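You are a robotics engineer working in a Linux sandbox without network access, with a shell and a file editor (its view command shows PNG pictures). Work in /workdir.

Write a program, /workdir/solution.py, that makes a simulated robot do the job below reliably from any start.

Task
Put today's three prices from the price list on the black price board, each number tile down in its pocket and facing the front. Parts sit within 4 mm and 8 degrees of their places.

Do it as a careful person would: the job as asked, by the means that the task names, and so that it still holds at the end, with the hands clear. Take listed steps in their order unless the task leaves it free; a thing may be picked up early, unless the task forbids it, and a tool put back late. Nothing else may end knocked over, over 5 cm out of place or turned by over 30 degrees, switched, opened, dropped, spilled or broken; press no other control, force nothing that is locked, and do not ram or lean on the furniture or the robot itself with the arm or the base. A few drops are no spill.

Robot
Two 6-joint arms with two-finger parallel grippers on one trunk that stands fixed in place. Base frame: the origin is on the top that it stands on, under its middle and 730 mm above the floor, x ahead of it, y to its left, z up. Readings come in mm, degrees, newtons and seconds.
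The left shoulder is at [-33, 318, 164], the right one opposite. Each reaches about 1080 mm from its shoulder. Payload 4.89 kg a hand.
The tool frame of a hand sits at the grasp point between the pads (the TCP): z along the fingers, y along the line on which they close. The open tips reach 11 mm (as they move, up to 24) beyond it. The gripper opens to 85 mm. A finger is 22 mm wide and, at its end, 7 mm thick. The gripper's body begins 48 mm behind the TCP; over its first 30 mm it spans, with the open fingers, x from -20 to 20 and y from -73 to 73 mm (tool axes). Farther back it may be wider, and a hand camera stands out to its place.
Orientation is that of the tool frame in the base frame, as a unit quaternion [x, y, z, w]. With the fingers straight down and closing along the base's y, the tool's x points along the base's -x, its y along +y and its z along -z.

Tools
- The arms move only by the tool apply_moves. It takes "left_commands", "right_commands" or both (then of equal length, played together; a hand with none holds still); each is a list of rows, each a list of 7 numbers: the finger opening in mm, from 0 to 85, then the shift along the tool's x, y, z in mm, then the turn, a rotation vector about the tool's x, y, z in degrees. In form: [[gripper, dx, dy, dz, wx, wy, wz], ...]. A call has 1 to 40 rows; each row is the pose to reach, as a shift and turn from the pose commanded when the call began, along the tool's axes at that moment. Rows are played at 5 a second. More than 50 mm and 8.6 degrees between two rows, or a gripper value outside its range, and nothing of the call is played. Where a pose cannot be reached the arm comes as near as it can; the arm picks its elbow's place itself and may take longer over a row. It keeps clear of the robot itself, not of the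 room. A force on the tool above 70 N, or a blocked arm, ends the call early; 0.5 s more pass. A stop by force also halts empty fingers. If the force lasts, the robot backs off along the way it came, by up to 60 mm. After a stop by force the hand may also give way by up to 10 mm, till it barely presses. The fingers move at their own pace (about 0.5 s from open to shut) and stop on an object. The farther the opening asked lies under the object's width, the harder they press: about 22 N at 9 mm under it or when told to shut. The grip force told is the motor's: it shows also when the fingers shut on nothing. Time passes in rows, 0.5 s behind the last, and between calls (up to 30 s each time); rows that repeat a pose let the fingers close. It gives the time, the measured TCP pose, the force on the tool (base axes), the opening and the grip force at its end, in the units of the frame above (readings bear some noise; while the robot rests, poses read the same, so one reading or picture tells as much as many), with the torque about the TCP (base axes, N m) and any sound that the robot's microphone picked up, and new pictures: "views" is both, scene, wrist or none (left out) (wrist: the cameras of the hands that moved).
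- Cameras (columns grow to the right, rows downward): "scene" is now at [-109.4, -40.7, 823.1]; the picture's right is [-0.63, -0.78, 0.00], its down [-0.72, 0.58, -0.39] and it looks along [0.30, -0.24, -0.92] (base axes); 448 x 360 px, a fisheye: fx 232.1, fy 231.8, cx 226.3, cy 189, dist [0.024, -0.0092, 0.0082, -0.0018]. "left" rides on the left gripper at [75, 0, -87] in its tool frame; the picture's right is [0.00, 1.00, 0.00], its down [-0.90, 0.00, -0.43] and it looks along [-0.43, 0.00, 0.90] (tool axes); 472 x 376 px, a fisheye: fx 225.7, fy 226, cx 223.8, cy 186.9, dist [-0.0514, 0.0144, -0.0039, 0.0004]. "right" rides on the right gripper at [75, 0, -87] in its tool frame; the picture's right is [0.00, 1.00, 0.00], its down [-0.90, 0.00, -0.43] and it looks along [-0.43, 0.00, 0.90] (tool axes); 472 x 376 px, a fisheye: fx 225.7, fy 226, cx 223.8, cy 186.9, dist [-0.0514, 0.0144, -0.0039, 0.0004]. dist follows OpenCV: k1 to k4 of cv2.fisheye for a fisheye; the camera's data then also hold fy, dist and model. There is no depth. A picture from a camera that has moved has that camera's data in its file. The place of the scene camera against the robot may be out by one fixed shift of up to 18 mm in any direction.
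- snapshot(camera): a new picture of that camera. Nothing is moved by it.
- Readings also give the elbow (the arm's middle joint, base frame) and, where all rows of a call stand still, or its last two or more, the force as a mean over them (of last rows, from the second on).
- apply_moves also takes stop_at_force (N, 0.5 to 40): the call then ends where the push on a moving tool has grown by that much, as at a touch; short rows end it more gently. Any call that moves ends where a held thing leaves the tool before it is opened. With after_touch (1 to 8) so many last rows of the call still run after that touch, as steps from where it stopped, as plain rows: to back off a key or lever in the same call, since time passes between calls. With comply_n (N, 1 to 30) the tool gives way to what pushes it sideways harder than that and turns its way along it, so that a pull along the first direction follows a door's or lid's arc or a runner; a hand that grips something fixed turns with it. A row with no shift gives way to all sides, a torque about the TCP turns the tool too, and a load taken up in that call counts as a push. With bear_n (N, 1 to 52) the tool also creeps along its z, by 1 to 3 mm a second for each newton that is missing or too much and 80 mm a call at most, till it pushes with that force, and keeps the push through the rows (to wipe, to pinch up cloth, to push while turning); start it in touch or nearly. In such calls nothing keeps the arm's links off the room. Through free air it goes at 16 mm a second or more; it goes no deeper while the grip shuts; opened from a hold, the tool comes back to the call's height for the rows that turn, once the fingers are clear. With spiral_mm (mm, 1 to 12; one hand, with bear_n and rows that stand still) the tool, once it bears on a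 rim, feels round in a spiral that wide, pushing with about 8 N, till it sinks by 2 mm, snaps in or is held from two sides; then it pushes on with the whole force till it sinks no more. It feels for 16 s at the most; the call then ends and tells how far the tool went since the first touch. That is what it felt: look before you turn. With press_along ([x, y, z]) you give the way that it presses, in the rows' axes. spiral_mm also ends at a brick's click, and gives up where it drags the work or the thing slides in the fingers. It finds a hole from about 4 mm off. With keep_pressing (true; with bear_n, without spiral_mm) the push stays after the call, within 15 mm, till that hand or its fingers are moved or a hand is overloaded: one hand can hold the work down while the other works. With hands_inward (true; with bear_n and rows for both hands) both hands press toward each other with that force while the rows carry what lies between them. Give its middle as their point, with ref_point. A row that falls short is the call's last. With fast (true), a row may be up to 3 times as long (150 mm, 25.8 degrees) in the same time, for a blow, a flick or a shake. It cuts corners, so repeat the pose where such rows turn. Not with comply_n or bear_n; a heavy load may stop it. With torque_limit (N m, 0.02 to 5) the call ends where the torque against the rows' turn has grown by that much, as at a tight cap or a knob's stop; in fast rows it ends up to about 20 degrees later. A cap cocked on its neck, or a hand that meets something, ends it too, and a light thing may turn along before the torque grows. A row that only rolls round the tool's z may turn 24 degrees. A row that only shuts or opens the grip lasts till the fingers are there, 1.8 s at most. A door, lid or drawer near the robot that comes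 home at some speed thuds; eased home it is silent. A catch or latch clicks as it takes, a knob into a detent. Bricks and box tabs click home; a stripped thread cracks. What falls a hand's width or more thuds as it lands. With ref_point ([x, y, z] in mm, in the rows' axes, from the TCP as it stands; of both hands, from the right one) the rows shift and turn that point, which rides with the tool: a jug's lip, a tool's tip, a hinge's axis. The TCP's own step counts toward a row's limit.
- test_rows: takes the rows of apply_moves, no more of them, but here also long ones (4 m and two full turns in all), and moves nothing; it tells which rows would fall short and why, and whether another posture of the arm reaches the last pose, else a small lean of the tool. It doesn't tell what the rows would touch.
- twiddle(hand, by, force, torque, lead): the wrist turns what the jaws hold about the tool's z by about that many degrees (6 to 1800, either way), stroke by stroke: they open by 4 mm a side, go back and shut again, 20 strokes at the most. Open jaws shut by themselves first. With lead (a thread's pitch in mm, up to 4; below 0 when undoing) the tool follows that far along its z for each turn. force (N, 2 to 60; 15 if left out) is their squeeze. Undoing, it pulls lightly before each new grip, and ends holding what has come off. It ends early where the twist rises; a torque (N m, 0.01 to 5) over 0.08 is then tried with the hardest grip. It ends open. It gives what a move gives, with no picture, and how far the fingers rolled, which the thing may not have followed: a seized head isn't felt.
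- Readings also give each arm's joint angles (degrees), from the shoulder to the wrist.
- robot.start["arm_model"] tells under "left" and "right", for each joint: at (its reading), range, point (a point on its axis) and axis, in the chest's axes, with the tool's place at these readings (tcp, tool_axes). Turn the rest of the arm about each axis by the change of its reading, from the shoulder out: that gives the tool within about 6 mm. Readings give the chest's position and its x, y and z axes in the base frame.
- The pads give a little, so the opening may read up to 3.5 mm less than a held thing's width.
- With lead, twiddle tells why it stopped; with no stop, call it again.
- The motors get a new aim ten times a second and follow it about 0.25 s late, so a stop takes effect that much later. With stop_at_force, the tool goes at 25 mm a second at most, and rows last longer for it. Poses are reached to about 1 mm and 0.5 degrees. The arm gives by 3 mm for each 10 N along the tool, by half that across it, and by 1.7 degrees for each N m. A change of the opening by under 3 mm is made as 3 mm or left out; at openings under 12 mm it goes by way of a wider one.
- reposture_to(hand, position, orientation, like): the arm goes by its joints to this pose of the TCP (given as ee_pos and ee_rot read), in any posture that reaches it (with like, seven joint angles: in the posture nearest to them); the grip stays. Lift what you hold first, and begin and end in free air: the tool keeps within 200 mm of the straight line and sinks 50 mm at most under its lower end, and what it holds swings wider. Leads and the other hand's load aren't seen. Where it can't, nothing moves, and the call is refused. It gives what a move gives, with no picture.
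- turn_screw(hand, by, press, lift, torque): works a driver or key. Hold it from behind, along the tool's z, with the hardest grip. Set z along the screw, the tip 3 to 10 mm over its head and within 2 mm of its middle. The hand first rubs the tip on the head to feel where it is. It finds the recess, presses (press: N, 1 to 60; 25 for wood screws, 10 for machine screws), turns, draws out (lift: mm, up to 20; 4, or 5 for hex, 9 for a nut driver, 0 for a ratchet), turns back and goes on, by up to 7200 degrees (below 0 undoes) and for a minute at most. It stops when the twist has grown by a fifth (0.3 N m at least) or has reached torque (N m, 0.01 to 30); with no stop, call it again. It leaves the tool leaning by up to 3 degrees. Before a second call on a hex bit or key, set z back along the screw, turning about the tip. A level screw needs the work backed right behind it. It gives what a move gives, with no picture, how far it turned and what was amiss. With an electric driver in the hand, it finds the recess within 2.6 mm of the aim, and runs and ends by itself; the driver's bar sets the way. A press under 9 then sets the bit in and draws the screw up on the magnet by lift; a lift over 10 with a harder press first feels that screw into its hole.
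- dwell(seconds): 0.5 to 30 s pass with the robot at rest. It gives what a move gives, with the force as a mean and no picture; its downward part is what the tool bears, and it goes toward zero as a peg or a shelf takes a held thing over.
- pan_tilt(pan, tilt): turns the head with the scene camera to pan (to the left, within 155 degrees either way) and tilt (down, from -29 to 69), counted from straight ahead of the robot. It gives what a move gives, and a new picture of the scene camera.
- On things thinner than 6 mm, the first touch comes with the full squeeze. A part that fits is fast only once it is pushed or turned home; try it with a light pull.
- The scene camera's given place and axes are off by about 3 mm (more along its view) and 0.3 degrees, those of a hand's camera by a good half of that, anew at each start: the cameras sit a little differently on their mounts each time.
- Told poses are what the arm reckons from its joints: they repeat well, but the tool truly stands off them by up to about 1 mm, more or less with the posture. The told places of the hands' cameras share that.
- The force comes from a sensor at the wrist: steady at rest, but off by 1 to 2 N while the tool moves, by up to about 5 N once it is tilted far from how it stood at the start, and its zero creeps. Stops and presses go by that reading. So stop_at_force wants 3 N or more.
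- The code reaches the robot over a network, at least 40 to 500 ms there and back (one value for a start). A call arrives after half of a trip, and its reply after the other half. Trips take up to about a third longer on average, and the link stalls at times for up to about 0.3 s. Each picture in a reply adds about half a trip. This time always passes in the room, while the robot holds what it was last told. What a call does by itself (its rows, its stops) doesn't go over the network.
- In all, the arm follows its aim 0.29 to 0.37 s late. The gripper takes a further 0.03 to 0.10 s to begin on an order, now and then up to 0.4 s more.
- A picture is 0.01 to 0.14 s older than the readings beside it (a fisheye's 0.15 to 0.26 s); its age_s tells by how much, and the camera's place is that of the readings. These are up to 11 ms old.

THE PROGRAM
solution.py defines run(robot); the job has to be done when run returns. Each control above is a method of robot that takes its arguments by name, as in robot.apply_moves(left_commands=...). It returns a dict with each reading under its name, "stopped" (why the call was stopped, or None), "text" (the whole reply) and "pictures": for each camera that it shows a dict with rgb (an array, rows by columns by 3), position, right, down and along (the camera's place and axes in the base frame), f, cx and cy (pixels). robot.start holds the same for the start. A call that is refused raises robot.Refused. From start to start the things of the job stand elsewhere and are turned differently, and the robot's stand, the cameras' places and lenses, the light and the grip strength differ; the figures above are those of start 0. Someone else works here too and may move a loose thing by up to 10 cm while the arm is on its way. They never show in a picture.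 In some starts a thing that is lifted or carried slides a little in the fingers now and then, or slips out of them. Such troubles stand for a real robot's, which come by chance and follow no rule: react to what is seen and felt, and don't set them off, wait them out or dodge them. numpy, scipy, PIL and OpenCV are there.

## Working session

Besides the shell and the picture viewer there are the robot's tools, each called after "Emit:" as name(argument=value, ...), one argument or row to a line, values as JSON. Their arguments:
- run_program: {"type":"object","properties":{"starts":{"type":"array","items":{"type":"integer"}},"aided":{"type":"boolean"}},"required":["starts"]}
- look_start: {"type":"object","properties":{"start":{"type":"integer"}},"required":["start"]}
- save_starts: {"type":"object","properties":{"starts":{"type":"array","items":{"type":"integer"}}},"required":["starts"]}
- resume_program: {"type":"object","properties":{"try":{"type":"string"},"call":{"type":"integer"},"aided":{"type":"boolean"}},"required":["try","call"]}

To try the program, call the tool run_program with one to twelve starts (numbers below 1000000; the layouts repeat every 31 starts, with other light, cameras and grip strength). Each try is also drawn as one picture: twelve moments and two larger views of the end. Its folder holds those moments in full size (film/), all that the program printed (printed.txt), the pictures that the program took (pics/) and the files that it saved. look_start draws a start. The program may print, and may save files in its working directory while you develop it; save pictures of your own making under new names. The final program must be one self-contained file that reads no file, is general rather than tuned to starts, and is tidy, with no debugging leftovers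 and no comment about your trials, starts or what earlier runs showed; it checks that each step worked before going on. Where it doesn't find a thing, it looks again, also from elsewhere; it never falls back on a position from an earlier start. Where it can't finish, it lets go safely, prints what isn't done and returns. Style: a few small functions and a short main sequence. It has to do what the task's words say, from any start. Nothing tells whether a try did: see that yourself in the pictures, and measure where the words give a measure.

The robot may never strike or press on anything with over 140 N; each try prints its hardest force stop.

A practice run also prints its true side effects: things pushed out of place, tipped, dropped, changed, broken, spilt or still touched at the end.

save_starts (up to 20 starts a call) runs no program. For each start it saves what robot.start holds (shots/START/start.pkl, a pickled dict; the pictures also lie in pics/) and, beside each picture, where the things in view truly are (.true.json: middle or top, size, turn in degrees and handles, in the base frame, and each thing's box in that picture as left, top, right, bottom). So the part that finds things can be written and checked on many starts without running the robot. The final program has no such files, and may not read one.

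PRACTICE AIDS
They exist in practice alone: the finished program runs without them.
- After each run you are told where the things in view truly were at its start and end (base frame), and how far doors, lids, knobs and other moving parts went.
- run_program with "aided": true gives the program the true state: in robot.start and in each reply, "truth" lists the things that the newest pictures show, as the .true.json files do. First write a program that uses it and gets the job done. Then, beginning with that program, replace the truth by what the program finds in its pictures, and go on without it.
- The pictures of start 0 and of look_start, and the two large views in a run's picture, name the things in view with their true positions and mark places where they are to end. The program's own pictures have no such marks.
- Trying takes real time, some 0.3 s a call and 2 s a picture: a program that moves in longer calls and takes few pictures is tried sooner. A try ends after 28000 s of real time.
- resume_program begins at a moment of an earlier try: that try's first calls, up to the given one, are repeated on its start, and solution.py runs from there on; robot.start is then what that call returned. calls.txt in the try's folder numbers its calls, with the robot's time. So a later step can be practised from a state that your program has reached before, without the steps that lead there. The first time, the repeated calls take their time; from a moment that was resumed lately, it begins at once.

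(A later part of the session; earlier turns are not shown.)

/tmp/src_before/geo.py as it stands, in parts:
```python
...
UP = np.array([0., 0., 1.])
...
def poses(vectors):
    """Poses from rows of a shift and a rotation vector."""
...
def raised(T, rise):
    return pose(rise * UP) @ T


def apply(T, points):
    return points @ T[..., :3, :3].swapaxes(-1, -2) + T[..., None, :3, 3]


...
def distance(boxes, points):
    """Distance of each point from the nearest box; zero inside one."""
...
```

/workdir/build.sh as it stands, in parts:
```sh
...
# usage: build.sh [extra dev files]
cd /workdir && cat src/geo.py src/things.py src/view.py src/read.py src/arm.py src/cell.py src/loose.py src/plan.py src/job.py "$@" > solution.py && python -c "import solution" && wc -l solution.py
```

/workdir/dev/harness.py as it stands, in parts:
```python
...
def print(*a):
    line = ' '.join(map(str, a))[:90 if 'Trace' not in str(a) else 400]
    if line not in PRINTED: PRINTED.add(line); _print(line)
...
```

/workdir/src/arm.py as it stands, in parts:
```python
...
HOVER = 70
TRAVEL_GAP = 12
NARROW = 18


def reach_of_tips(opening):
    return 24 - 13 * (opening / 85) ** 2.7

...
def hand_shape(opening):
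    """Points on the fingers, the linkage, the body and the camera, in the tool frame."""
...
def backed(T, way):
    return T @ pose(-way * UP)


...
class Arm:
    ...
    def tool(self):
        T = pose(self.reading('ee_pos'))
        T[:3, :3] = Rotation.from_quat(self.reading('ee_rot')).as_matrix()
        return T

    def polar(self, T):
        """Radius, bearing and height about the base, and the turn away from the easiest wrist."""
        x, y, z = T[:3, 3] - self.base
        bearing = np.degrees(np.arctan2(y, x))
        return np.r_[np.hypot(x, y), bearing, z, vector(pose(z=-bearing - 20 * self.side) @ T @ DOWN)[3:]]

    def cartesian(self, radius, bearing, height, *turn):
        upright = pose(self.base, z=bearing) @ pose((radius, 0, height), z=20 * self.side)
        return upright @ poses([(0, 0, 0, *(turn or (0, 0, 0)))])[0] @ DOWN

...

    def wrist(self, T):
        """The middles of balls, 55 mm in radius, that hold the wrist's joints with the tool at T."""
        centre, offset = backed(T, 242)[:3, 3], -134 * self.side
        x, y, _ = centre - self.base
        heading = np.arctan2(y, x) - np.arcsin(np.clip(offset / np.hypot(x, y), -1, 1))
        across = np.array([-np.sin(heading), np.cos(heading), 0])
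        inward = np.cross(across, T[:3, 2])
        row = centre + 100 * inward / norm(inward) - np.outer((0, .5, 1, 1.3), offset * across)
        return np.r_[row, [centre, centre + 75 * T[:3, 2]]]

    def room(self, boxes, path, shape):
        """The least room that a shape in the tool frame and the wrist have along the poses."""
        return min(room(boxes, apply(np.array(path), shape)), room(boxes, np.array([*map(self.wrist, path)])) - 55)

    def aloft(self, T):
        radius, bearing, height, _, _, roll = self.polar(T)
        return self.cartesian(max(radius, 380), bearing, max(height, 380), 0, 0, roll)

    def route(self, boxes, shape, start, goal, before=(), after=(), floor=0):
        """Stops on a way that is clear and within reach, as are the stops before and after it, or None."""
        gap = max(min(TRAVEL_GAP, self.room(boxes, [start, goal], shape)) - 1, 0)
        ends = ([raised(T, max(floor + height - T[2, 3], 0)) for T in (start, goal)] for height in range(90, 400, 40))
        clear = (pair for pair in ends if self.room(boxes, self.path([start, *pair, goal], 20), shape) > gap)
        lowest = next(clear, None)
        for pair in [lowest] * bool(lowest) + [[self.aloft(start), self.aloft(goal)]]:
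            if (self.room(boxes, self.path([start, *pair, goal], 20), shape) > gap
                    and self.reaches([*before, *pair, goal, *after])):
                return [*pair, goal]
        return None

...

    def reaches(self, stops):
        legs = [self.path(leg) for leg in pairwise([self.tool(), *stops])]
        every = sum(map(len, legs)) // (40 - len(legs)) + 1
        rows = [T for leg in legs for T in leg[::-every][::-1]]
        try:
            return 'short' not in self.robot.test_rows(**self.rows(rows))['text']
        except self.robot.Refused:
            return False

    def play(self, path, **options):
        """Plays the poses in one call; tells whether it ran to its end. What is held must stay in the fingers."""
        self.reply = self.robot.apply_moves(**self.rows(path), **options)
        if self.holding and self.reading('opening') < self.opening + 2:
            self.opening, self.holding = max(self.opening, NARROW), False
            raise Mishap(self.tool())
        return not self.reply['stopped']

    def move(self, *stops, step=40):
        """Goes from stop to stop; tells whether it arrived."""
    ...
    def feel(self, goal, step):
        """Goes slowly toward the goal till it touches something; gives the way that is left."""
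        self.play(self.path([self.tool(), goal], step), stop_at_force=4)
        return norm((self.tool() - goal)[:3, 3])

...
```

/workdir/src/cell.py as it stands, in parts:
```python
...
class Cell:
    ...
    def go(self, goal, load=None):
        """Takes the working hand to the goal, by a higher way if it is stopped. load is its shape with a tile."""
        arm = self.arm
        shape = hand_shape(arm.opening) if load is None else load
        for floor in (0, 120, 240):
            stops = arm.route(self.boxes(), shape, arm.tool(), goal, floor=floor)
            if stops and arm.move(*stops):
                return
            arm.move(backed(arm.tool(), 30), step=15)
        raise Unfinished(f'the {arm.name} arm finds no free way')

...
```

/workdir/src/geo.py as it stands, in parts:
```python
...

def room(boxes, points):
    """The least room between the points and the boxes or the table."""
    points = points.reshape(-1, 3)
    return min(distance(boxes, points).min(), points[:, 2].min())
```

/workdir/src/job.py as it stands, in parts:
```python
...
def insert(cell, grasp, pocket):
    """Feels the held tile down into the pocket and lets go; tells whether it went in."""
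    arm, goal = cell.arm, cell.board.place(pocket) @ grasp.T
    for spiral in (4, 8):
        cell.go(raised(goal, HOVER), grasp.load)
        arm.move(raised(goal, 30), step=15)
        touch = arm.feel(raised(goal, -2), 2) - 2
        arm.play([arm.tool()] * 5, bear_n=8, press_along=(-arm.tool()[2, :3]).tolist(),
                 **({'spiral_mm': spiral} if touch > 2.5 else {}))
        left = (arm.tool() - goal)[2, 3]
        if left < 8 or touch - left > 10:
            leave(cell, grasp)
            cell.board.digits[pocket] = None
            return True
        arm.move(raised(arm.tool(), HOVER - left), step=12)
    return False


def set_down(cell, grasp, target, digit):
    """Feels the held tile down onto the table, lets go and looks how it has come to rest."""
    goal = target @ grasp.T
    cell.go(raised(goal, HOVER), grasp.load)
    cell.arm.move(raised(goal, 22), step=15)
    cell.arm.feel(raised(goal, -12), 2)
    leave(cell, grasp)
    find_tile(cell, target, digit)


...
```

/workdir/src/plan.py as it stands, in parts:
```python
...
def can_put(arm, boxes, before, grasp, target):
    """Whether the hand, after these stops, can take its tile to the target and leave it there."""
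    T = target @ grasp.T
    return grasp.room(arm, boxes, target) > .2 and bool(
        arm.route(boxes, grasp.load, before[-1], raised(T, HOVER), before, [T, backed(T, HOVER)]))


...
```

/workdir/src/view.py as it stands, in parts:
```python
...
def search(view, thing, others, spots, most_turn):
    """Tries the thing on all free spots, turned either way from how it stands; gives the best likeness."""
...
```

View /workdir/view/x.png

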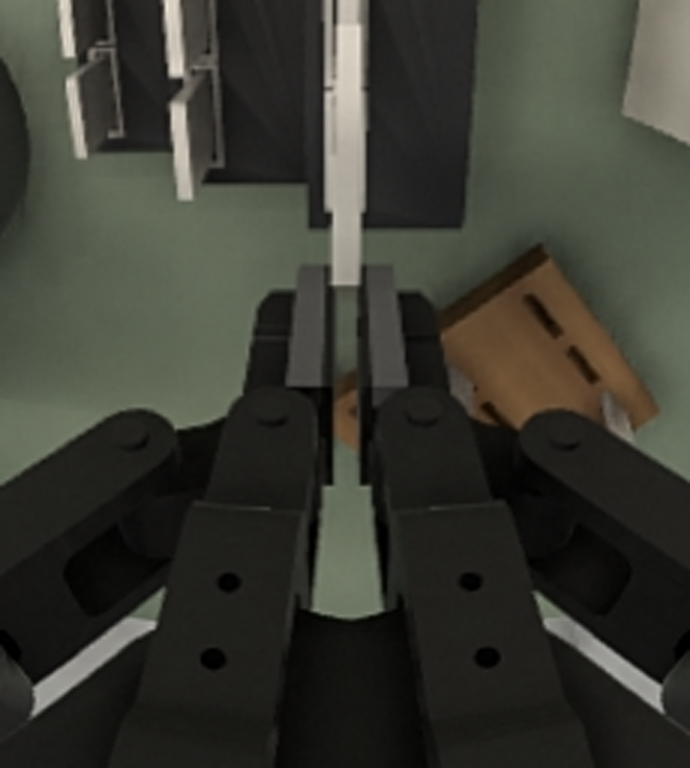

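```bash
cd /workdir && python - <<'E'
import glob,re,ast,collections
H=collections.Counter(); odd=[]
for f in sorted(glob.glob('runs/02[0-4]_*/notes.txt')):
    L=open(f).read().split('\n')
    for a,b in zip(L,L[1:]):
        if '  feel' in a and '  bear' in b:
            v=ast.literal_eval(re.search(r'\[.*?\]',a).group(0)); w=ast.literal_eval(re.search(r'\[.*?\]',b).group(0))
            t=v[2]-2; H[round(t)]+=1
            if t>2.5 and abs(v[0])+abs(v[1])<4: odd.append((f[5:-10],a.split()[0],round(t,1),b.split('bear')[1][:75]))
print(sorted(H.items()))
for o in odd: print(*o)
E
```

```text
[(-1, 11), (0, 138), (1, 25), (2, 5), (3, 8), (4, 7), (5, 3), (6, 5), (7, 2), (8, 5), (9, 3), (10, 3), (11, 9), (12, 176), (13, 168), (14, 50), (15, 13), (16, 13), (17, 11), (18, 3), (20, 3), (21, 1), (22, 1), (25, 1), (33, 1)]
020_start157 121/14 13.2  4 [-0.6, -0.8, -13.2] 4.8 stopped in row 5 (right hand): it sank a
020_start157 155/15 12.1  4 [-0.3, -1.8, -12.4] 4.8 stopped in row 5 (right hand): it sank a
020_start157 286/25 12.8  4 [0.2, -0.9, -13.2] 4.8 stopped in row 5 (right hand): it sank a
020_start157 355/27 11.3  4 [0.3, 0.9, -12.4] 4.8 stopped in row 5 (right hand): it sank a
020_start157 423/29 12.7  4 [-0.7, 1.0, -12.7] 4.8 stopped in row 5 (right hand): it sank a
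020_start157 456/30 12.1  4 [-0.2, -0.1, -12.5] 4.8 stopped in row 5 (right hand): it sank a
020_start158 217/21 11.7  4 [-0.3, -1.1, -11.6] 4.8 stopped in row 5 (right hand): it sank a
020_start158 325/34 13.4  4 [0.5, -1.2, -13.1] 4.8 stopped in row 5 (right hand): it sank a
020_start158 366/35 12.7  4 [-0.2, 0.6, -12.7] 5.3 stopped in row 5 (right hand): it sank a
020_start158 462/43 12.4  4 [-0.5, -0.5, -12.8] 4.8 stopped in row 5 (right hand): it sank a
020_start158 498/44 17.1  4 [0.1, -1.2, -12.2] 4.8 stopped in row 5 (right hand): it sank a
020_start158 536/45 16.1  4 [-0.7, 4.1, -14.1] 4.8 stopped in row 5 (right hand): it sank a
020_start158 576/46 12.9  4 [-1.2, 1.4, -13.5] 4.8 stopped in row 5 (right hand): it sank a
020_start158 616/47 13.2  4 [-0.1, -0.1, -12.8] 4.8 stopped in row 5 (right hand): it sank a
020_start158 654/48 16.4  4 [0.3, 0.2, -12.2] 4.8 stopped in row 5 (right hand): it sank a
020_start158 689/49 13.6  4 [-0.9, 1.2, -13.4] 4.8 stopped in row 5 (right hand): it sank a
020_start158 724/51 13.5  4 [-0.2, 0.0, -12.9] 4.8 stopped in row 5 (right hand): it sank a
020_start159 170/17 13.3  4 [-0.1, -0.6, -12.9] 5.0 stopped in row 5 (right hand): it sank a
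020_start159 266/21 12.8  4 [-0.3, -0.9, -12.8] 5.0 stopped in row 5 (right hand): it sank a
020_start159 398/30 13.3  4 [0.3, 1.1, -13.0] 5.0 stopped in row 5 (left hand): it sank an
020_start159 433/31 12.2  4 [0.1, -0.3, -12.3] 5.0 stopped in row 5 (left hand): it sank an
020_start159 465/32 13.3  4 [0.6, 1.8, -13.6] 5.0 stopped in row 5 (left hand): it sank an
020_start159 515/34 12.0  4 [-0.5, -1.8, -12.1] 5.0 stopped in row 5 (right hand): it sank a
020_start159 557/35 13.0  4 [-0.3, 0.4, -12.8] 5.0 stopped in row 5 (left hand): it sank an
020_start159 589/36 12.5  4 [-0.1, 1.0, -12.6] 5.0 stopped in row 5 (left hand): it sank an
020_start159 621/37 11.5  4 [1.3, -1.4, -12.1] 5.3 None
020_start160 133/14 12.1  4 [0.2, 0.6, -12.8] 4.8 stopped in row 5 (right hand): it sank a
020_start160 284/28 14.8  4 [-2.2, -1.6, -12.8] 5.2 None
020_start160 405/35 15.5  4 [-0.9, 0.1, -12.1] 4.8 stopped in row 5 (right hand): it sank a
020_start160 473/37 14.2  4 [1.1, 1.9, -14.1] 4.8 stopped in row 5 (right hand): it sank a
020_start160 507/38 15.9  4 [-0.5, 0.7, -12.6] 4.8 stopped in row 5 (right hand): it sank a
020_start160 578/40 4.2  None [0.2, 0.0, -0.1] 4.8 None
020_start160 611/41 13.5  4 [-0.6, 1.3, -12.8] 4.8 stopped in row 5 (right hand): it sank a
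020_start160 640/42 11.9  4 [0.7, -1.1, -11.9] 4.8 stopped in row 5 (right hand): it sank a
020_start161 266/25 12.9  4 [0.5, -0.5, -12.7] 5.3 stopped in row 5 (right hand): it sank a
020_start161 356/33 12.4  4 [0.6, -0.7, -12.6] 4.8 stopped in row 5 (right hand): it sank a
020_start161 391/34 13.6  4 [-0.4, 1.2, -13.0] 4.8 stopped in row 5 (right hand): it sank a
020_start161 468/36 12.2  4 [0.1, -0.6, -11.8] 4.8 None
020_start161 519/37 13.8  4 [0.4, -4.5, -13.7] 4.8 stopped in row 5 (right hand): it sank a
020_start161 558/38 12.3  4 [-0.1, 1.8, -11.9] 4.8 stopped in row 5 (right hand): it sank a
020_start161 594/39 12.1  4 [-0.7, 1.3, -12.1] 4.8 stopped in row 5 (right hand): it sank a
020_start162 144/15 12.0  4 [-0.5, -0.1, -12.2] 4.9 stopped in row 5 (right hand): it sank a
020_start162 181/16 12.2  4 [0.0, -0.6, -12.7] 4.9 stopped in row 5 (right hand): it sank a
020_start162 215/17 11.6  4 [-1.8, 0.4, -12.3] 4.9 stopped in row 5 (right hand): it sank a
020_start162 324/25 11.7  4 [-1.6, -0.8, -11.3] 4.9 stopped in row 5 (right hand): it sank a
020_start162 461/47 9.5  4 [-1.9, 0.3, -12.7] 4.9 stopped in row 5 (left hand): it sank an
020_start162 498/48 13.9  4 [0.0, -0.3, -12.3] 4.9 stopped in row 5 (left hand): it sank an
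020_start162 530/49 16.7  4 [-0.5, -0.1, -13.2] 4.9 stopped in row 5 (left hand): it sank an
020_start162 577/50 12.8  4 [-0.5, 0.4, -12.7] 4.9 stopped in row 5 (right hand): it sank a
020_start162 611/51 16.8  4 [-0.1, 0.3, -12.7] 4.9 stopped in row 5 (right hand): it sank a
020_start162 645/52 12.9  4 [-0.1, 1.4, -13.1] 4.9 stopped in row 5 (right hand): it sank a
020_start162 677/53 12.1  4 [-1.6, -0.1, -12.3] 4.9 stopped in row 5 (right hand): it sank a
020_start163 109/13 19.9  4 [0.2, 2.1, -0.5] 4.8 None
020_start163 134/13 19.5  8 [-1.2, 3.2, -0.7] 5.1 None
020_start163 216/19 12.1  4 [-1.5, 1.1, -11.8] 4.8 stopped in row 5 (right hand): it sank a
020_start163 248/20 13.4  4 [-0.3, -0.1, -12.9] 4.8 stopped in row 5 (right hand): it sank a
020_start163 278/21 12.0  4 [-1.0, -1.8, -11.9] 4.8 stopped in row 5 (right hand): it sank a
020_start163 354/23 12.8  4 [-1.4, 0.0, -12.2] 4.8 stopped in row 5 (left hand): it sank an
020_start163 388/25 12.2  4 [-1.6, 0.9, -11.5] 4.8 stopped in row 5 (left hand): it sank an
020_start163 422/26 12.4  4 [-0.6, 1.3, -12.5] 4.8 stopped in row 5 (left hand): it sank an
020_start163 466/27 16.4  4 [-0.6, 0.0, -12.4] 4.8 stopped in row 5 (right hand): it sank a
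020_start163 509/28 15.7  4 [-0.5, 0.5, -12.9] 4.8 None
020_start163 582/30 12.9  4 [-0.7, 1.0, -13.3] 4.8 stopped in row 5 (left hand): it sank an
020_start164 134/15 14.4  4 [-0.3, -0.9, -12.4] 4.8 stopped in row 5 (right hand): it sank a
020_start164 467/46 13.7  4 [-1.2, 0.0, -13.6] 4.8 stopped in row 5 (left hand): it sank an
020_start164 513/48 12.7  4 [-0.3, 0.8, -12.7] 4.8 stopped in row 5 (right hand): it sank a
020_start164 556/49 12.0  4 [-0.5, 0.1, -12.6] 4.8 stopped in row 5 (right hand): it sank a
020_start164 602/50 14.3  4 [-1.2, -1.4, -12.0] 4.8 stopped in row 5 (left hand): it sank an
020_start164 640/51 12.2  4 [0.1, -1.1, -12.3] 4.8 stopped in row 5 (left hand): it sank an
020_start164 673/52 14.9  4 [0.0, -0.5, -12.5] 4.8 stopped in row 5 (left hand): it sank an
020_start164 722/53 12.5  4 [0.6, -0.6, -13.1] 4.8 stopped in row 5 (right hand): it sank a
020_start164 765/54 12.3  4 [-0.7, -1.3, -13.0] 4.8 stopped in row 5 (left hand): it sank an
020_start164 801/55 12.9  4 [-0.1, -0.1, -12.7] 4.8 stopped in row 5 (left hand): it sank an
020_start164 830/57 12.2  4 [-0.5, 0.4, -12.5] 4.8 stopped in row 5 (left hand): it sank an
020_start167 114/13 13.8  4 [0.6, 2.1, -13.4] 4.8 stopped in row 5 (right hand): it sank a
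020_start167 190/16 3.0  None [0.2, 0.2, -0.2] 4.8 None
020_start167 229/17 3.4  None [0.4, 0.1, -0.2] 4.8 None
020_start167 265/18 12.0  4 [0.9, -1.3, -11.4] 4.8 stopped in row 5 (right hand): it sank a
020_start167 303/19 16.9  4 [-0.8, 3.3, -14.2] 5.3 stopped in row 5 (right hand): it sank a
020_start167 563/40 14.9  4 [-0.8, 1.3, -13.2] 4.8 stopped in row 5 (left hand): it sank an
020_start167 596/41 13.9  4 [-1.1, 1.9, -13.8] 4.8 stopped in row 5 (left hand): it sank an
020_start168 149/14 11.4  4 [-1.3, 2.0, -12.2] 4.8 None
020_start168 206/15 12.8  4 [-0.4, -1.1, -13.0] 4.8 stopped in row 5 (right hand): it sank a
020_start168 249/16 12.2  4 [0.1, -1.4, -11.7] 4.8 stopped in row 5 (right hand): it sank a
020_start168 336/19 12.4  4 [-0.5, 0.2, -12.7] 4.8 stopped in row 5 (right hand): it sank a
020_start168 375/20 12.9  4 [-0.7, 0.5, -12.6] 4.8 stopped in row 5 (right hand): it sank a
020_start168 415/21 12.7  4 [-0.1, 0.3, -12.8] 4.8 stopped in row 5 (right hand): it sank a
020_start168 452/22 12.6  4 [0.2, -0.2, -12.6] 4.8 stopped in row 5 (right hand): it sank a
020_start168 485/23 12.3  4 [-0.2, 0.2, -12.6] 4.8 stopped in row 5 (right hand): it sank a
020_start168 524/24 12.5  4 [-1.4, 0.8, -12.7] 4.8 stopped in row 5 (right hand): it sank a
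020_start168 561/26 12.7  4 [-0.4, 0.5, -12.3] 4.8 stopped in row 5 (right hand): it sank a
020_start169 338/25 12.9  4 [-0.5, -0.8, -12.7] 4.7 stopped in row 5 (right hand): it sank a
020_start169 590/32 12.2  4 [1.1, -1.3, -11.7] 4.7 stopped in row 5 (left hand): it sank an
020_start169 630/33 12.2  4 [0.6, -1.0, -11.9] 4.7 stopped in row 5 (left hand): it sank an
020_start170 121/13 12.3  4 [-0.2, 0.7, -12.4] 4.8 stopped in row 5 (right hand): it sank a
020_start170 152/14 13.4  4 [-1.1, -0.5, -12.9] 4.8 stopped in row 5 (right hand): it sank a
020_start170 184/15 13.1  4 [0.1, -1.3, -12.7] 4.8 stopped in row 5 (right hand): it sank a
020_start170 264/17 13.5  4 [-0.1, 1.7, -13.3] 4.8 stopped in row 5 (left hand): it sank an
020_start170 302/19 11.9  4 [-0.2, 0.0, -12.3] 4.8 stopped in row 5 (left hand): it sank an
020_start170 339/20 13.0  4 [-0.3, 0.5, -12.9] 4.8 stopped in row 5 (left hand): it sank an
020_start170 386/21 11.6  4 [-1.0, -0.7, -11.7] 4.8 stopped in row 5 (right hand): it sank a
020_start170 435/22 12.2  4 [-0.9, 0.4, -12.3] 4.8 stopped in row 5 (left hand): it sank an
020_start170 497/24 14.1  4 [0.1, 1.8, -14.1] 4.8 stopped in row 5 (left hand): it sank an
021_start171 128/15 12.7  4 [-0.2, -0.8, -12.8] 4.9 stopped in row 5 (right hand): it sank a
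021_start171 163/16 12.3  4 [-0.7, -1.1, -12.4] 4.9 stopped in row 5 (right hand): it sank a
021_start171 199/17 12.8  4 [0.8, -0.8, -12.8] 4.9 stopped in row 5 (right hand): it sank a
021_start171 296/30 10.8  4 [-1.0, 0.6, -13.0] 4.9 stopped in row 5 (right hand): it sank a
021_start171 341/32 12.5  4 [-1.3, 0.1, -13.5] 4.9 stopped in row 5 (left hand): it sank an
021_start171 434/45 11.6  4 [-1.8, 0.7, -12.3] 4.9 stopped in row 5 (left hand): it sank an
021_start171 476/46 12.4  4 [-0.8, -0.5, -13.1] 4.9 stopped in row 5 (left hand): it sank an
021_start171 526/48 12.8  4 [0.1, -0.1, -12.4] 4.9 stopped in row 5 (right hand): it sank a
021_start171 568/49 12.8  4 [0.1, -0.5, -12.5] 4.9 stopped in row 5 (left hand): it sank an
021_start171 606/50 12.8  4 [-0.5, -0.3, -12.4] 4.9 stopped in row 5 (left hand): it sank an
021_start171 636/51 12.6  4 [-2.0, 0.0, -12.9] 4.9 stopped in row 5 (left hand): it sank an
021_start172 770/91 12.8  4 [0.0, -0.7, -13.1] 4.7 stopped in row 5 (right hand): it sank a
021_start172 900/100 12.0  4 [0.4, 0.5, -12.5] 4.7 stopped in row 5 (right hand): it sank a
021_start172 935/101 12.5  4 [-0.5, 0.7, -12.9] 4.7 stopped in row 5 (right hand): it sank a
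021_start172 973/102 12.7  4 [0.9, 0.5, -13.1] 4.7 stopped in row 5 (right hand): it sank a
021_start172 1044/105 12.5  4 [0.4, 1.5, -12.3] 4.7 stopped in row 5 (right hand): it sank a
021_start172 1082/106 11.2  4 [-0.5, 1.4, -11.5] 4.7 stopped in row 5 (right hand): it sank a
021_start173 189/29 12.9  4 [0.9, 1.0, -12.9] 4.8 stopped in row 5 (right hand): it sank a
021_start173 222/30 12.9  4 [0.4, -1.2, -12.6] 4.8 stopped in row 5 (right hand): it sank a
021_start173 598/69 13.2  4 [0.0, 1.7, -12.9] 4.8 stopped in row 5 (left hand): it sank an
021_start173 649/70 12.6  4 [1.6, 1.4, -12.2] 4.8 stopped in row 5 (right hand): it sank a
021_start173 685/72 11.8  4 [1.6, -1.2, -11.8] 4.8 stopped in row 5 (right hand): it sank a
021_start173 756/74 12.9  4 [-0.1, -1.9, -12.1] 4.8 stopped in row 5 (right hand): it sank a
021_start173 818/77 13.8  4 [0.5, -1.0, -13.2] 4.8 stopped in row 5 (right hand): it sank a
021_start173 884/79 12.9  4 [0.2, -0.7, -12.4] 4.8 stopped in row 5 (right hand): it sank a
021_start174 123/16 16.8  4 [-2.6, 0.1, -12.5] 4.8 stopped in row 5 (right hand): it sank a
021_start174 166/18 16.5  4 [-0.5, 0.0, -12.8] 4.8 stopped in row 5 (right hand): it sank a
021_start174 348/40 13.3  4 [-0.2, -1.0, -12.9] 4.8 None
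021_start174 394/41 12.4  4 [-1.0, -0.7, -12.7] 4.8 stopped in row 5 (right hand): it sank a
021_start174 439/42 12.4  4 [0.4, -0.4, -12.1] 4.8 stopped in row 5 (left hand): it sank an
021_start174 469/44 12.0  4 [-0.6, 0.6, -12.4] 4.8 stopped in row 5 (left hand): it sank an
021_start174 578/58 12.2  4 [-0.9, -0.2, -12.1] 4.8 stopped in row 5 (left hand): it sank an
021_start174 628/59 13.5  4 [-1.4, -4.0, -13.7] 4.8 stopped in row 5 (right hand): it sank a
021_start174 680/61 12.2  4 [0.3, -0.1, -12.4] 4.8 stopped in row 5 (left hand): it sank an
021_start174 710/62 12.5  4 [-0.8, 0.2, -12.6] 4.8 stopped in row 5 (left hand): it sank an
021_start174 911/87 4.4  None [0.4, -0.8, -0.3] 0.0 None
021_start174 1069/110 9.9  None [-0.4, -0.5, -0.3] 0.0 None
021_start175 924/82 13.5  4 [0.0, 1.2, -13.3] 4.8 stopped in row 5 (right hand): it sank a
021_start175 964/83 14.6  4 [-0.4, 2.2, -14.0] 4.8 stopped in row 5 (right hand): it sank a
021_start175 1006/84 13.2  4 [-0.2, 1.0, -12.7] 4.8 stopped in row 5 (right hand): it sank a
021_start175 1045/85 12.2  4 [-0.3, 0.1, -12.6] 4.8 stopped in row 5 (right hand): it sank a
021_start176 122/17 13.0  4 [0.0, -0.3, -12.9] 4.8 stopped in row 5 (right hand): it sank a
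021_start176 151/18 14.6  4 [-0.3, -0.9, -13.3] 4.8 stopped in row 5 (right hand): it sank a
021_start176 184/19 13.0  4 [0.1, -1.5, -13.2] 4.8 stopped in row 5 (right hand): it sank a
021_start176 260/21 12.7  4 [-1.3, 0.4, -12.7] 4.8 stopped in row 5 (left hand): it sank an
021_start176 371/25 12.3  4 [-1.6, 1.5, -12.1] 4.8 stopped in row 5 (right hand): it sank a
021_start176 446/27 12.2  4 [-0.1, -0.1, -12.7] 4.8 stopped in row 5 (left hand): it sank an
021_start176 474/29 12.2  4 [-1.1, 0.1, -12.4] 4.8 stopped in row 5 (left hand): it sank an
021_start178 218/30 15.3  4 [-0.2, 0.7, -13.0] 4.8 stopped in row 5 (right hand): it sank a
021_start178 254/31 13.0  4 [0.6, -1.8, -11.8] 4.8 stopped in row 5 (right hand): it sank a
021_start178 292/33 12.6  4 [0.5, -0.9, -13.2] 4.8 stopped in row 5 (right hand): it sank a
021_start178 549/62 10.5  4 [-0.3, 1.1, -12.9] 4.8 stopped in row 5 (right hand): it sank a
021_start178 586/63 32.6  4 [-3.9, 0.6, -13.2] 5.1 None
021_start178 635/65 12.3  4 [-0.2, -0.4, -12.3] 4.8 stopped in row 5 (right hand): it sank a
021_start178 680/66 12.8  4 [-1.3, -1.5, -12.9] 4.8 stopped in row 5 (left hand): it sank an
021_start178 742/68 11.9  4 [-1.6, -0.6, -11.9] 4.8 stopped in row 5 (left hand): it sank an
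021_start180 251/36 12.5  4 [-0.9, -0.6, -11.9] 4.8 stopped in row 5 (right hand): it sank a
021_start180 523/78 8.4  None [-0.5, 0.3, -0.7] 0.0 None
021_start180 566/85 8.1  None [-0.6, 0.5, -4.8] 4.8 None
021_start180 762/111 12.9  4 [0.2, 0.3, -12.6] 4.8 stopped in row 5 (right hand): it sank a
021_start180 1128/166 14.5  4 [1.6, -2.7, -14.0] 4.8 stopped in row 5 (left hand): it sank an
021_start180 1160/167 11.5  4 [-0.2, -0.4, -11.9] 4.8 stopped in row 5 (left hand): it sank an
021_start180 1193/168 13.9  4 [0.0, -2.1, -13.9] 4.8 stopped in row 5 (left hand): it sank an
021_start180 1273/170 2.8  None [0.3, 0.0, -0.2] 4.8 None
< truncated lines 169-315 >
...t227 350/48 12.3  4 [0.3, 1.7, -12.4] 4.8 stopped in row 5 (right hand): it sank a
023_start227 461/58 3.8  4 [1.6, -1.4, -0.3] 4.8 stopped in row 5 (right hand): it sank a
023_start227 535/61 13.5  4 [-0.1, 0.6, -12.7] 4.8 stopped in row 5 (right hand): it sank a
023_start227 607/64 2.9  4 [0.2, 1.5, -0.3] 4.8 stopped in row 5 (right hand): it sank a
023_start227 806/92 7.9  None [0.4, -0.8, -17.5] 4.0 None
023_start228 337/45 14.0  4 [0.8, -1.8, -12.1] 4.8 stopped in row 5 (right hand): it sank a
023_start228 381/46 12.6  4 [0.6, -1.3, -13.2] 4.8 stopped in row 5 (right hand): it sank a
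023_start228 505/57 11.4  4 [0.2, -0.3, -12.4] 4.8 stopped in row 5 (right hand): it sank a
023_start228 681/81 15.0  4 [1.3, -1.3, -12.6] 4.8 stopped in row 5 (left hand): it sank an
023_start228 870/105 13.8  None [-0.3, 0.4, 4.6] 3.6 None
023_start228 1089/137 9.8  None [-0.0, -0.2, -12.7] 0.0 None
023_start228 1198/148 6.3  None [-0.26, 0.0, -0.3] 3.6 None
023_start228 1637/180 12.0  4 [2.0, -0.8, -11.9] 4.8 stopped in row 5 (left hand): it sank an
023_start228 1672/182 13.1  4 [0.1, 0.5, -13.1] 4.8 stopped in row 5 (left hand): it sank an
023_start233 148/23 12.9  4 [-0.3, -1.3, -12.9] 4.9 stopped in row 5 (right hand): it sank a
023_start233 187/24 12.6  4 [-0.4, 0.2, -12.8] 4.9 stopped in row 5 (right hand): it sank a
023_start233 224/25 13.5  4 [-0.3, -1.0, -13.0] 4.9 stopped in row 5 (right hand): it sank a
023_start233 264/27 13.3  4 [-1.0, 1.0, -14.2] 4.9 stopped in row 5 (right hand): it sank a
023_start233 312/28 13.5  4 [-1.3, 0.2, -13.3] 4.9 stopped in row 5 (left hand): it sank an
023_start233 353/29 11.8  4 [-2.0, 1.1, -12.1] 4.9 stopped in row 5 (left hand): it sank an
023_start233 397/31 12.0  4 [0.2, 0.1, -12.4] 4.9 stopped in row 5 (left hand): it sank an
023_start233 448/33 12.7  4 [-0.4, -0.8, -12.8] 4.9 stopped in row 5 (right hand): it sank a
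023_start233 493/34 12.2  4 [0.4, -1.5, -11.7] 4.9 stopped in row 5 (left hand): it sank an
023_start233 536/36 12.4  4 [-0.4, -0.2, -12.7] 4.9 stopped in row 5 (left hand): it sank an
023_start233 568/37 13.6  4 [-2.3, 0.6, -13.7] 4.9 stopped in row 5 (left hand): it sank an
023_start234 159/24 12.7  4 [-0.3, -1.2, -12.4] 4.8 None
023_start234 212/26 12.3  4 [-0.2, 0.1, -12.4] 4.8 stopped in row 5 (right hand): it sank a
023_start234 257/28 12.1  4 [-0.4, -0.3, -12.8] 4.8 stopped in row 5 (right hand): it sank a
023_start234 366/38 12.2  4 [-0.1, 0.3, -12.4] 4.8 stopped in row 5 (right hand): it sank a
023_start234 404/40 12.4  4 [0.0, 1.0, -12.3] 4.8 stopped in row 5 (right hand): it sank a
023_start234 442/41 11.5  4 [-1.4, 1.6, -12.1] 4.8 stopped in row 5 (right hand): it sank a
023_start234 484/43 13.4  4 [-0.1, 0.8, -13.3] 4.8 stopped in row 5 (right hand): it sank a
023_start234 524/44 12.6  4 [-0.8, 0.4, -12.5] 4.8 stopped in row 5 (right hand): it sank a
023_start234 561/45 12.3  4 [-0.4, 0.4, -12.1] 4.8 stopped in row 5 (right hand): it sank a
023_start234 598/47 12.8  4 [-1.0, 0.7, -13.0] 4.8 stopped in row 5 (right hand): it sank a
023_start234 637/48 12.3  4 [-0.4, -0.1, -12.9] 4.8 stopped in row 5 (right hand): it sank a
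023_start235 171/25 12.7  4 [-0.6, -0.5, -12.6] 4.8 stopped in row 5 (right hand): it sank a
023_start235 209/26 12.6  4 [-0.9, -1.6, -12.3] 4.8 stopped in row 5 (right hand): it sank a
023_start235 253/27 12.2  4 [-1.4, 0.7, -11.8] 4.8 stopped in row 5 (right hand): it sank a
023_start235 361/37 17.2  4 [-1.0, -0.5, -12.2] 4.8 stopped in row 5 (right hand): it sank a
023_start235 401/38 12.7  4 [-0.4, -1.4, -11.8] 4.8 stopped in row 5 (right hand): it sank a
023_start235 442/40 14.5  4 [-0.8, 0.7, -12.8] 4.8 stopped in row 5 (right hand): it sank a
023_start235 481/41 13.2  4 [-0.3, 0.1, -12.7] 4.8 stopped in row 5 (right hand): it sank a
023_start235 517/43 12.1  4 [-0.1, -0.5, -12.2] 4.8 stopped in row 5 (right hand): it sank a
023_start235 550/44 12.0  4 [-0.6, -1.4, -11.8] 4.8 stopped in row 5 (right hand): it sank a
023_start235 591/46 11.9  4 [-0.9, -0.9, -11.6] 4.8 stopped in row 5 (right hand): it sank a
023_start236 175/27 12.3  4 [0.0, 0.0, -12.4] 5.3 stopped in row 5 (right hand): it sank a
023_start236 213/28 13.3  4 [-0.2, -2.3, -13.9] 4.7 None
023_start236 299/31 12.3  4 [0.5, -0.1, -12.3] 4.7 stopped in row 5 (left hand): it sank an
023_start236 364/34 12.0  4 [-1.0, 1.1, -11.9] 4.7 stopped in row 5 (left hand): it sank an
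023_start236 415/36 12.5  4 [-0.3, -1.6, -11.9] 4.7 stopped in row 5 (right hand): it sank a
023_start236 491/38 12.3  4 [-0.8, 0.2, -12.4] 4.7 stopped in row 5 (left hand): it sank an
023_start236 519/40 12.9  4 [-0.3, 0.7, -12.5] 4.7 stopped in row 5 (left hand): it sank an
023_start237 305/36 12.8  4 [1.2, 0.5, -15.1] 5.2 None
023_start237 439/47 14.8  4 [-0.2, -0.2, -12.9] 4.8 stopped in row 5 (right hand): it sank a
023_start237 475/48 12.0  4 [-0.4, 1.5, -11.8] 4.8 stopped in row 5 (right hand): it sank a
023_start237 514/49 13.6  4 [-0.8, 2.8, -14.3] 4.8 stopped in row 5 (right hand): it sank a
023_start237 549/51 13.5  4 [-0.5, 2.0, -14.1] 4.8 stopped in row 5 (right hand): it sank a
023_start237 624/54 11.7  4 [0.2, 1.7, -11.8] 4.8 stopped in row 5 (right hand): it sank a
023_start237 662/55 13.1  4 [-0.4, 1.3, -13.6] 4.8 stopped in row 5 (right hand): it sank a
023_start237 696/56 3.4  4 [-0.1, 1.5, -1.4] 4.8 stopped in row 5 (right hand): it sank a
023_start238 125/22 12.2  4 [0.1, -1.1, -12.1] 4.9 stopped in row 5 (right hand): it sank a
023_start238 159/24 12.7  4 [0.0, -1.7, -11.9] 5.1 stopped in row 5 (right hand): it sank a
023_start238 194/25 12.5  4 [-0.3, -0.4, -12.5] 4.9 stopped in row 5 (right hand): it sank a
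023_start238 226/26 11.8  4 [-1.8, 1.0, -12.2] 4.9 stopped in row 5 (right hand): it sank a
023_start238 273/27 16.0  4 [0.4, 0.2, -12.2] 4.9 stopped in row 5 (left hand): it sank an
023_start238 488/54 12.0  4 [0.0, -0.6, -12.3] 4.9 stopped in row 5 (right hand): it sank a
023_start238 528/56 15.9  4 [-1.0, 0.6, -12.5] 4.9 None
023_start239 252/31 12.2  4 [-0.2, 0.0, -12.5] 5.2 stopped in row 5 (right hand): it sank a
023_start239 295/32 12.5  4 [0.6, -0.3, -12.7] 4.8 stopped in row 5 (right hand): it sank a
023_start239 487/46 12.5  4 [0.9, 0.3, -12.7] 5.2 stopped in row 5 (right hand): it sank a
023_start239 536/48 12.3  4 [0.2, 1.0, -12.6] 4.8 stopped in row 5 (right hand): it sank a
023_start239 579/49 12.8  4 [-0.8, 0.6, -12.7] 4.8 stopped in row 5 (right hand): it sank a
023_start239 624/51 14.4  4 [-0.5, 1.9, -11.8] 4.8 stopped in row 5 (right hand): it sank a
023_start239 672/52 12.5  4 [0.3, -1.2, -12.4] 4.8 stopped in row 5 (right hand): it sank a
023_start240 182/26 12.1  4 [1.0, -1.6, -11.8] 4.8 None
023_start240 232/27 12.5  4 [-0.7, 1.1, -13.0] 4.8 None
023_start240 320/30 12.0  4 [0.1, 0.3, -12.2] 4.8 stopped in row 5 (left hand): it sank an
023_start240 354/32 11.6  4 [-1.0, -0.9, -11.5] 4.8 None
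023_start240 416/33 11.6  4 [-0.2, 0.2, -12.6] 4.8 stopped in row 5 (right hand): it sank a
023_start240 489/36 12.5  4 [-0.2, 1.0, -12.4] 4.8 stopped in row 5 (left hand): it sank an
024_start250 160/24 12.3  4 [-0.7, -0.9, -13.1] 4.8 stopped in row 5 (right hand): it sank a
024_start250 198/25 12.2  4 [-0.2, -0.5, -12.7] 4.8 stopped in row 5 (right hand): it sank a
024_start250 623/82 12.6  4 [0.5, 0.2, -12.9] 4.8 stopped in row 5 (right hand): it sank a
024_start250 731/92 13.3  4 [0.2, -1.3, -13.5] 4.8 stopped in row 5 (right hand): it sank a
024_start250 849/96 22.0  4 [1.2, 3.1, -1.4] 4.8 None
024_start250 875/96 20.4  8 [-1.0, 2.2, -1.1] 4.8 None
024_start250 958/104 13.0  4 [0.7, -0.6, -12.8] 4.8 stopped in row 5 (right hand): it sank a
024_start250 996/106 12.2  4 [-0.9, -1.0, -12.4] 4.8 stopped in row 5 (right hand): it sank a
024_start250 1078/109 11.7  4 [0.8, -1.7, -11.9] 4.8 stopped in row 5 (right hand): it sank a
024_start252 817/108 12.6  4 [0.0, -1.2, -12.4] 4.8 stopped in row 5 (right hand): it sank a
024_start252 1062/140 3.2  4 [0.1, -1.8, 0.2] 4.8 stopped in row 5 (right hand): it sank a
024_start252 1103/141 12.0  4 [-0.2, 0.1, -12.3] 4.8 stopped in row 5 (right hand): it sank a
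024_start252 1214/152 12.3  4 [-1.4, 1.3, -12.2] 4.8 stopped in row 5 (right hand): it sank a
024_start252 1261/153 14.7  4 [-1.3, 2.0, -12.0] 4.8 stopped in row 5 (left hand): it sank an
024_start252 1335/156 12.4  4 [-0.9, 0.7, -12.3] 4.8 stopped in row 5 (left hand): it sank an
024_start252 1387/158 12.2  4 [-0.2, -1.2, -12.4] 4.8 stopped in row 5 (right hand): it sank a
024_start252 1431/160 11.9  4 [-0.6, -0.8, -12.6] 4.8 None
024_start252 1482/161 14.0  4 [-0.4, 1.6, -13.9] 4.8 stopped in row 5 (left hand): it sank an
024_start252 1515/162 12.7  4 [-0.4, -0.1, -12.6] 4.8 stopped in row 5 (left hand): it sank an
024_start258 340/41 12.9  4 [0.2, -0.6, -12.9] 4.7 stopped in row 5 (right hand): it sank a
024_start258 990/124 11.6  4 [1.2, -1.4, -11.8] 4.7 stopped in row 5 (left hand): it sank an
024_start258 1272/151 13.1  4 [-1.0, 0.9, -12.9] 4.7 stopped in row 5 (left hand): it sank an
024_start258 1308/152 15.1  4 [-0.3, 1.2, -11.7] 4.7 stopped in row 5 (left hand): it sank an
024_start258 1483/159 12.7  4 [-0.5, 0.1, -12.4] 4.7 stopped in row 5 (right hand): it sank a
024_start258 1522/160 12.2  4 [-0.3, 0.3, -12.3] 4.7 stopped in row 5 (right hand): it sank a
024_start259 208/31 12.2  4 [-0.7, 2.0, -12.1] 4.7 stopped in row 5 (left hand): it sank an
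024_start259 271/35 13.5  4 [0.2, 1.5, -13.6] 4.7 stopped in row 5 (left hand): it sank an
024_start259 322/36 12.7  4 [-0.9, -1.5, -12.7] 4.7 stopped in row 5 (right hand): it sank a
024_start259 742/91 12.4  4 [-1.8, -0.3, -12.6] 4.7 stopped in row 5 (left hand): it sank an
024_start259 777/92 12.2  4 [-1.0, -0.2, -12.2] 4.7 stopped in row 5 (left hand): it sank an
024_start259 815/94 12.1  4 [0.6, -0.2, -12.2] 4.7 stopped in row 5 (left hand): it sank an
024_start259 907/97 12.2  4 [-0.2, -1.4, -11.8] 4.7 stopped in row 5 (left hand): it sank an
024_start259 973/99 13.5  4 [-0.6, 1.3, -13.4] 4.7 stopped in row 5 (left hand): it sank an
024_start267 368/51 8.7  None [-0.4, -0.6, -15.4] 3.9 None
024_start272 160/23 12.6  4 [-0.9, 0.1, -12.5] 4.8 stopped in row 5 (right hand): it sank a
024_start272 810/99 12.0  4 [-2.9, -0.5, -12.8] 5.6 None
024_start272 1018/114 12.6  4 [0.4, 0.6, -12.5] 4.8 stopped in row 5 (right hand): it sank a
024_start272 1061/116 12.1  4 [0.3, 1.8, -12.2] 5.3 stopped in row 5 (right hand): it sank a
024_start272 1102/117 13.9  4 [0.3, 3.2, -14.1] 4.8 stopped in row 5 (right hand): it sank a
024_start272 1317/146 24.6  4 [0.2, -7.8, -31.2] 4.8 stopped in row 5 (left hand): it sank an
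024_start273 454/64 6.8  4 [-0.1, -0.3, -0.3] 4.7 None
024_start273 547/68 13.2  4 [0.5, -0.6, -13.8] 4.7 stopped in row 5 (right hand): it sank a
024_start273 678/77 12.0  4 [-1.1, 1.4, -11.9] 4.7 stopped in row 5 (right hand): it sank a
024_start273 713/79 17.8  4 [-0.4, 0.6, -12.6] 4.7 stopped in row 5 (right hand): it sank a
024_start273 855/85 12.9  4 [-0.7, 0.4, -12.4] 4.7 stopped in row 5 (right hand): it sank a
024_start273 890/86 5.4  4 [-0.6, -1.9, -0.3] 4.7 stopped in row 5 (right hand): it sank a
024_start274 146/23 12.7  4 [-0.5, -0.2, -12.6] 4.7 stopped in row 5 (right hand): it sank a
024_start274 222/25 12.1  4 [-1.4, 1.2, -11.7] 4.7 stopped in row 5 (right hand): it sank a
024_start274 262/27 13.9  4 [-0.5, 2.3, -14.0] 4.7 stopped in row 5 (right hand): it sank a
024_start274 296/28 12.7  4 [-0.2, -0.1, -12.6] 4.7 stopped in row 5 (right hand): it sank a
024_start274 390/39 13.3  4 [-0.8, 0.8, -12.8] 4.7 stopped in row 5 (left hand): it sank an
024_start274 610/65 7.9  None [-0.1, 0.6, -4.2] 4.0 None
024_start274 945/109 12.7  4 [-0.8, 0.2, -12.6] 4.7 stopped in row 5 (right hand): it sank a
024_start274 985/111 15.8  4 [-0.5, 0.3, -12.1] 4.7 stopped in row 5 (right hand): it sank a
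024_start274 1019/112 13.7  4 [-0.9, 1.7, -13.7] 4.7 stopped in row 5 (right hand): it sank a
024_start274 1124/127 11.9  4 [-0.1, -0.1, -12.0] 4.7 stopped in row 5 (left hand): it sank an
024_start275 209/34 12.9  4 [-0.1, 0.4, -12.4] 5.2 stopped in row 5 (right hand): it sank a
024_start275 296/37 13.2  4 [-0.7, 1.0, -12.8] 4.8 stopped in row 5 (right hand): it sank a
024_start275 337/38 12.7  4 [-0.5, -0.1, -12.3] 4.8 stopped in row 5 (left hand): it sank an
024_start275 362/39 13.1  4 [-0.4, -0.2, -12.6] 4.8 stopped in row 5 (left hand): it sank an
024_start275 389/40 12.7  4 [-0.1, -0.8, -12.5] 4.8 stopped in row 5 (left hand): it sank an
024_start275 419/41 12.9  4 [-0.2, -1.7, -12.9] 4.8 stopped in row 5 (left hand): it sank an
024_start275 577/70 11.8  4 [-1.1, 1.4, -11.5] 4.8 stopped in row 5 (left hand): it sank an
024_start275 620/71 12.4  4 [-0.5, 0.2, -12.5] 4.8 stopped in row 5 (right hand): it sank a
024_start276 310/41 7.5  None [1.1, 1.34, 0.6] 3.6 None
024_start276 613/68 11.6  4 [0.2, 0.4, -12.6] 4.8 stopped in row 5 (right hand): it sank a
024_start276 650/69 12.8  4 [-0.1, -1.4, -12.9] 4.8 stopped in row 5 (right hand): it sank a
024_start276 930/103 13.5  4 [1.0, 0.8, -13.0] 4.8 stopped in row 5 (left hand): it sank an
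024_start276 959/105 13.0  4 [-0.7, 1.8, -12.9] 4.8 stopped in row 5 (left hand): it sank an
024_start276 1076/109 11.9  4 [-0.4, -0.2, -12.4] 4.8 stopped in row 5 (right hand): it sank a
024_start276 1148/111 12.3  4 [0.7, 1.2, -12.5] 4.8 stopped in row 5 (left hand): it sank an
024_start277 544/77 12.2  4 [-0.7, -0.2, -12.3] 4.8 stopped in row 5 (right hand): it sank a
024_start277 636/87 12.5  4 [-0.7, -0.9, -12.7] 4.8 stopped in row 5 (right hand): it sank a
024_start277 741/100 12.5  4 [0.4, -1.9, -12.1] 5.2 stopped in row 5 (right hand): it sank a
024_start277 847/111 12.2  4 [-0.9, 0.1, -12.5] 4.8 stopped in row 5 (right hand): it sank a
024_start277 883/113 12.9  4 [-0.6, -0.4, -12.6] 4.8 stopped in row 5 (right hand): it sank a
024_start277 916/114 13.4  4 [-0.7, 2.9, -13.9] 4.8 stopped in row 5 (right hand): it sank a
024_start277 989/116 12.5  4 [-0.9, 0.7, -12.9] 4.8 stopped in row 5 (right hand): it sank a
024_start277 1028/118 12.0  4 [-0.4, -0.6, -12.7] 4.8 stopped in row 5 (right hand): it sank a
024_start277 1066/119 11.9  4 [-0.7, 0.6, -12.8] 4.8 stopped in row 5 (right hand): it sank a
024_start277 1098/121 12.6  4 [-0.2, -0.1, -12.6] 4.8 stopped in row 5 (right hand): it sank a
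024_start278 238/36 14.2  4 [-0.2, 2.1, -14.1] 4.9 stopped in row 5 (right hand): it sank a
024_start278 381/45 17.5  4 [-1.8, 1.3, -13.7] 4.9 None
024_start278 662/81 13.2  4 [-0.3, 0.9, -13.1] 4.9 stopped in row 5 (right hand): it sank a
024_start278 741/84 14.1  4 [-0.4, 2.8, -13.9] 4.9 stopped in row 5 (right hand): it sank a
024_start278 849/101 14.0  4 [-1.5, 2.9, -13.7] 4.9 stopped in row 5 (left hand): it sank an
024_start278 899/103 12.2  4 [0.4, -0.5, -12.3] 4.9 stopped in row 5 (right hand): it sank a
024_start278 971/105 13.0  4 [-1.4, 1.2, -13.3] 4.9 stopped in row 5 (right hand): it sank a
024_start278 1006/107 14.2  4 [-0.4, 0.3, -12.4] 4.9 None
```

```bash
cd /workdir && cp -r src dev/src_bak_024 && python - <<'E'
import re
def sub(f,a,b):
    s=open(f).read(); assert s.count(a)==1,(f,a,s.count(a)); open(f,'w').write(s.replace(a,b))
sub('src/geo.py','''def room(boxes, points):
    """The least room between the points and the boxes or the table."""
    points = points.reshape(-1, 3)
    return min(distance(boxes, points).min(), points[:, 2].min())
''','''def room(boxes, points, radii=0):
    """The least room between balls round the points and the boxes or the table."""
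    gaps = distance(boxes, points.reshape(-1, 3)).reshape(points.shape[:-1])
    return (np.minimum(gaps, points[..., 2]) - radii).min()
''')
sub('src/arm.py','''NARROW = 18
''','''NARROW = 18
MOST_SLIDE = 25
MOST_TURN = 160
JOINT_RADII = np.array([85] + [55] * 6)
''')
sub('src/arm.py','''    def wrist(self, T):
        """The middles of balls, 55 mm in radius, that hold the wrist's joints with the tool at T."""
''','''    def joints(self, T):
        """The middles of balls that hold the shoulder and the wrist's joints with the tool at T."""
''')
sub('src/arm.py','''        return np.r_[row, [centre, centre + 75 * T[:3, 2]]]
''','''        return np.r_[[self.base + 164 * UP - 138 * self.side * across, centre, centre + 75 * T[:3, 2]], row]
''')
sub('src/arm.py','''        """The least room that a shape in the tool frame and the wrist have along the poses."""
        return min(room(boxes, apply(np.array(path), shape)), room(boxes, np.array([*map(self.wrist, path)])) - 55)
''','''        """The least room that a shape in the tool frame and the arm's joints have along the poses."""
        joints = np.array([*map(self.joints, path)])
        return min(room(boxes, apply(np.array(path), shape)), room(boxes, joints, JOINT_RADII))
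''')
sub('src/arm.py','''self.cartesian(max(radius, 380), bearing''','''self.cartesian(np.clip(radius, 380, 700), bearing''')
sub('src/arm.py','''    def route(self, boxes, shape, start, goal, before=(), after=(), floor=0):
        """Stops on a way that is clear and within reach, as are the stops before and after it, or None."""
''','''    def route(self, boxes, shape, start, goal, before=(), after=(), floor=0, spare=0):
        """Stops on a way that is clear, with height to spare, and in reach like those before and after it, or None."""
''')
sub('src/arm.py','''        lowest = next(clear, None)
        for pair in [lowest] * bool(lowest) + [[self.aloft(start), self.aloft(goal)]]:
''','''        low = [[raised(T, spare) for T in pair] for pair in islice(clear, 1)]
        for pair in low + [[self.aloft(start), self.aloft(goal)]]:
''')
sub('src/arm.py','''    def reaches(self, stops):
''','''    def reaches(self, stops):
        if max(norm(self.polar(T)[3:]) for T in stops) > MOST_TURN + 10 * (norm(self.polar(self.tool())[3:]) > 150):
            return False
''')
sub('src/arm.py''',' + 10 * (norm(self.polar(self.tool())[3:]) > 150)','')
sub('src/cell.py','''        shape = hand_shape(arm.opening) if load is None else load
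''','''        shape, spare = (hand_shape(arm.opening), 0) if load is None else (load, MOST_SLIDE)
''')
sub('src/cell.py','goal, floor=floor)','goal, floor=floor, spare=spare)')
sub('src/plan.py','''    return grasp.room(arm, boxes, target) > .2 and bool(
        arm.route(boxes, grasp.load, before[-1], raised(T, HOVER), before, [T, backed(T, HOVER)]))
''','''    return grasp.room(arm, boxes, target) > .2 and bool(
        arm.route(boxes, grasp.load, before[-1], raised(T, HOVER), before, [T, backed(T, HOVER)], spare=MOST_SLIDE))
''')
sub('src/job.py','''        arm.move(raised(goal, 30), step=15)
        touch = arm.feel(raised(goal, -2), 2) - 2
        arm.play([arm.tool()] * 5, bear_n=8, press_along=(-arm.tool()[2, :3]).tolist(),
                 **({'spiral_mm': spiral} if touch > 2.5 else {}))
''','''        touch = arm.feel(raised(goal, -2), 2) - 2
        if touch < MOST_SLIDE + 13:
            arm.play([arm.tool()] * 5, bear_n=8, press_along=(-arm.tool()[2, :3]).tolist(),
                     **({'spiral_mm': spiral} if touch > 2.5 else {}))
''')
sub('src/job.py','''    cell.arm.move(raised(goal, 22), step=15)
    cell.arm.feel(raised(goal, -12), 2)
''','''    cell.arm.feel(raised(goal, -12), 2.5)
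''')
E
grep -n "def reaches" -A12 src/arm.py
```

```text
123:    def reaches(self, stops):
124-        if max(norm(self.polar(T)[3:]) for T in stops) > MOST_TURN:
125-            return False
126-        legs = [self.path(leg) for leg in pairwise([self.tool(), *stops])]
127-        every = sum(map(len, legs)) // (40 - len(legs)) + 1
128-        rows = [T for leg in legs for T in leg[::-every][::-1]]
129-        try:
130-            return 'short' not in self.robot.test_rows(**self.rows(rows))['text']
131-        except self.robot.Refused:
132-            return False
133-
134-    def play(self, path, **options):
135-        """Plays the poses in one call; tells whether it ran to its end. What is held must stay in the fingers."""
```

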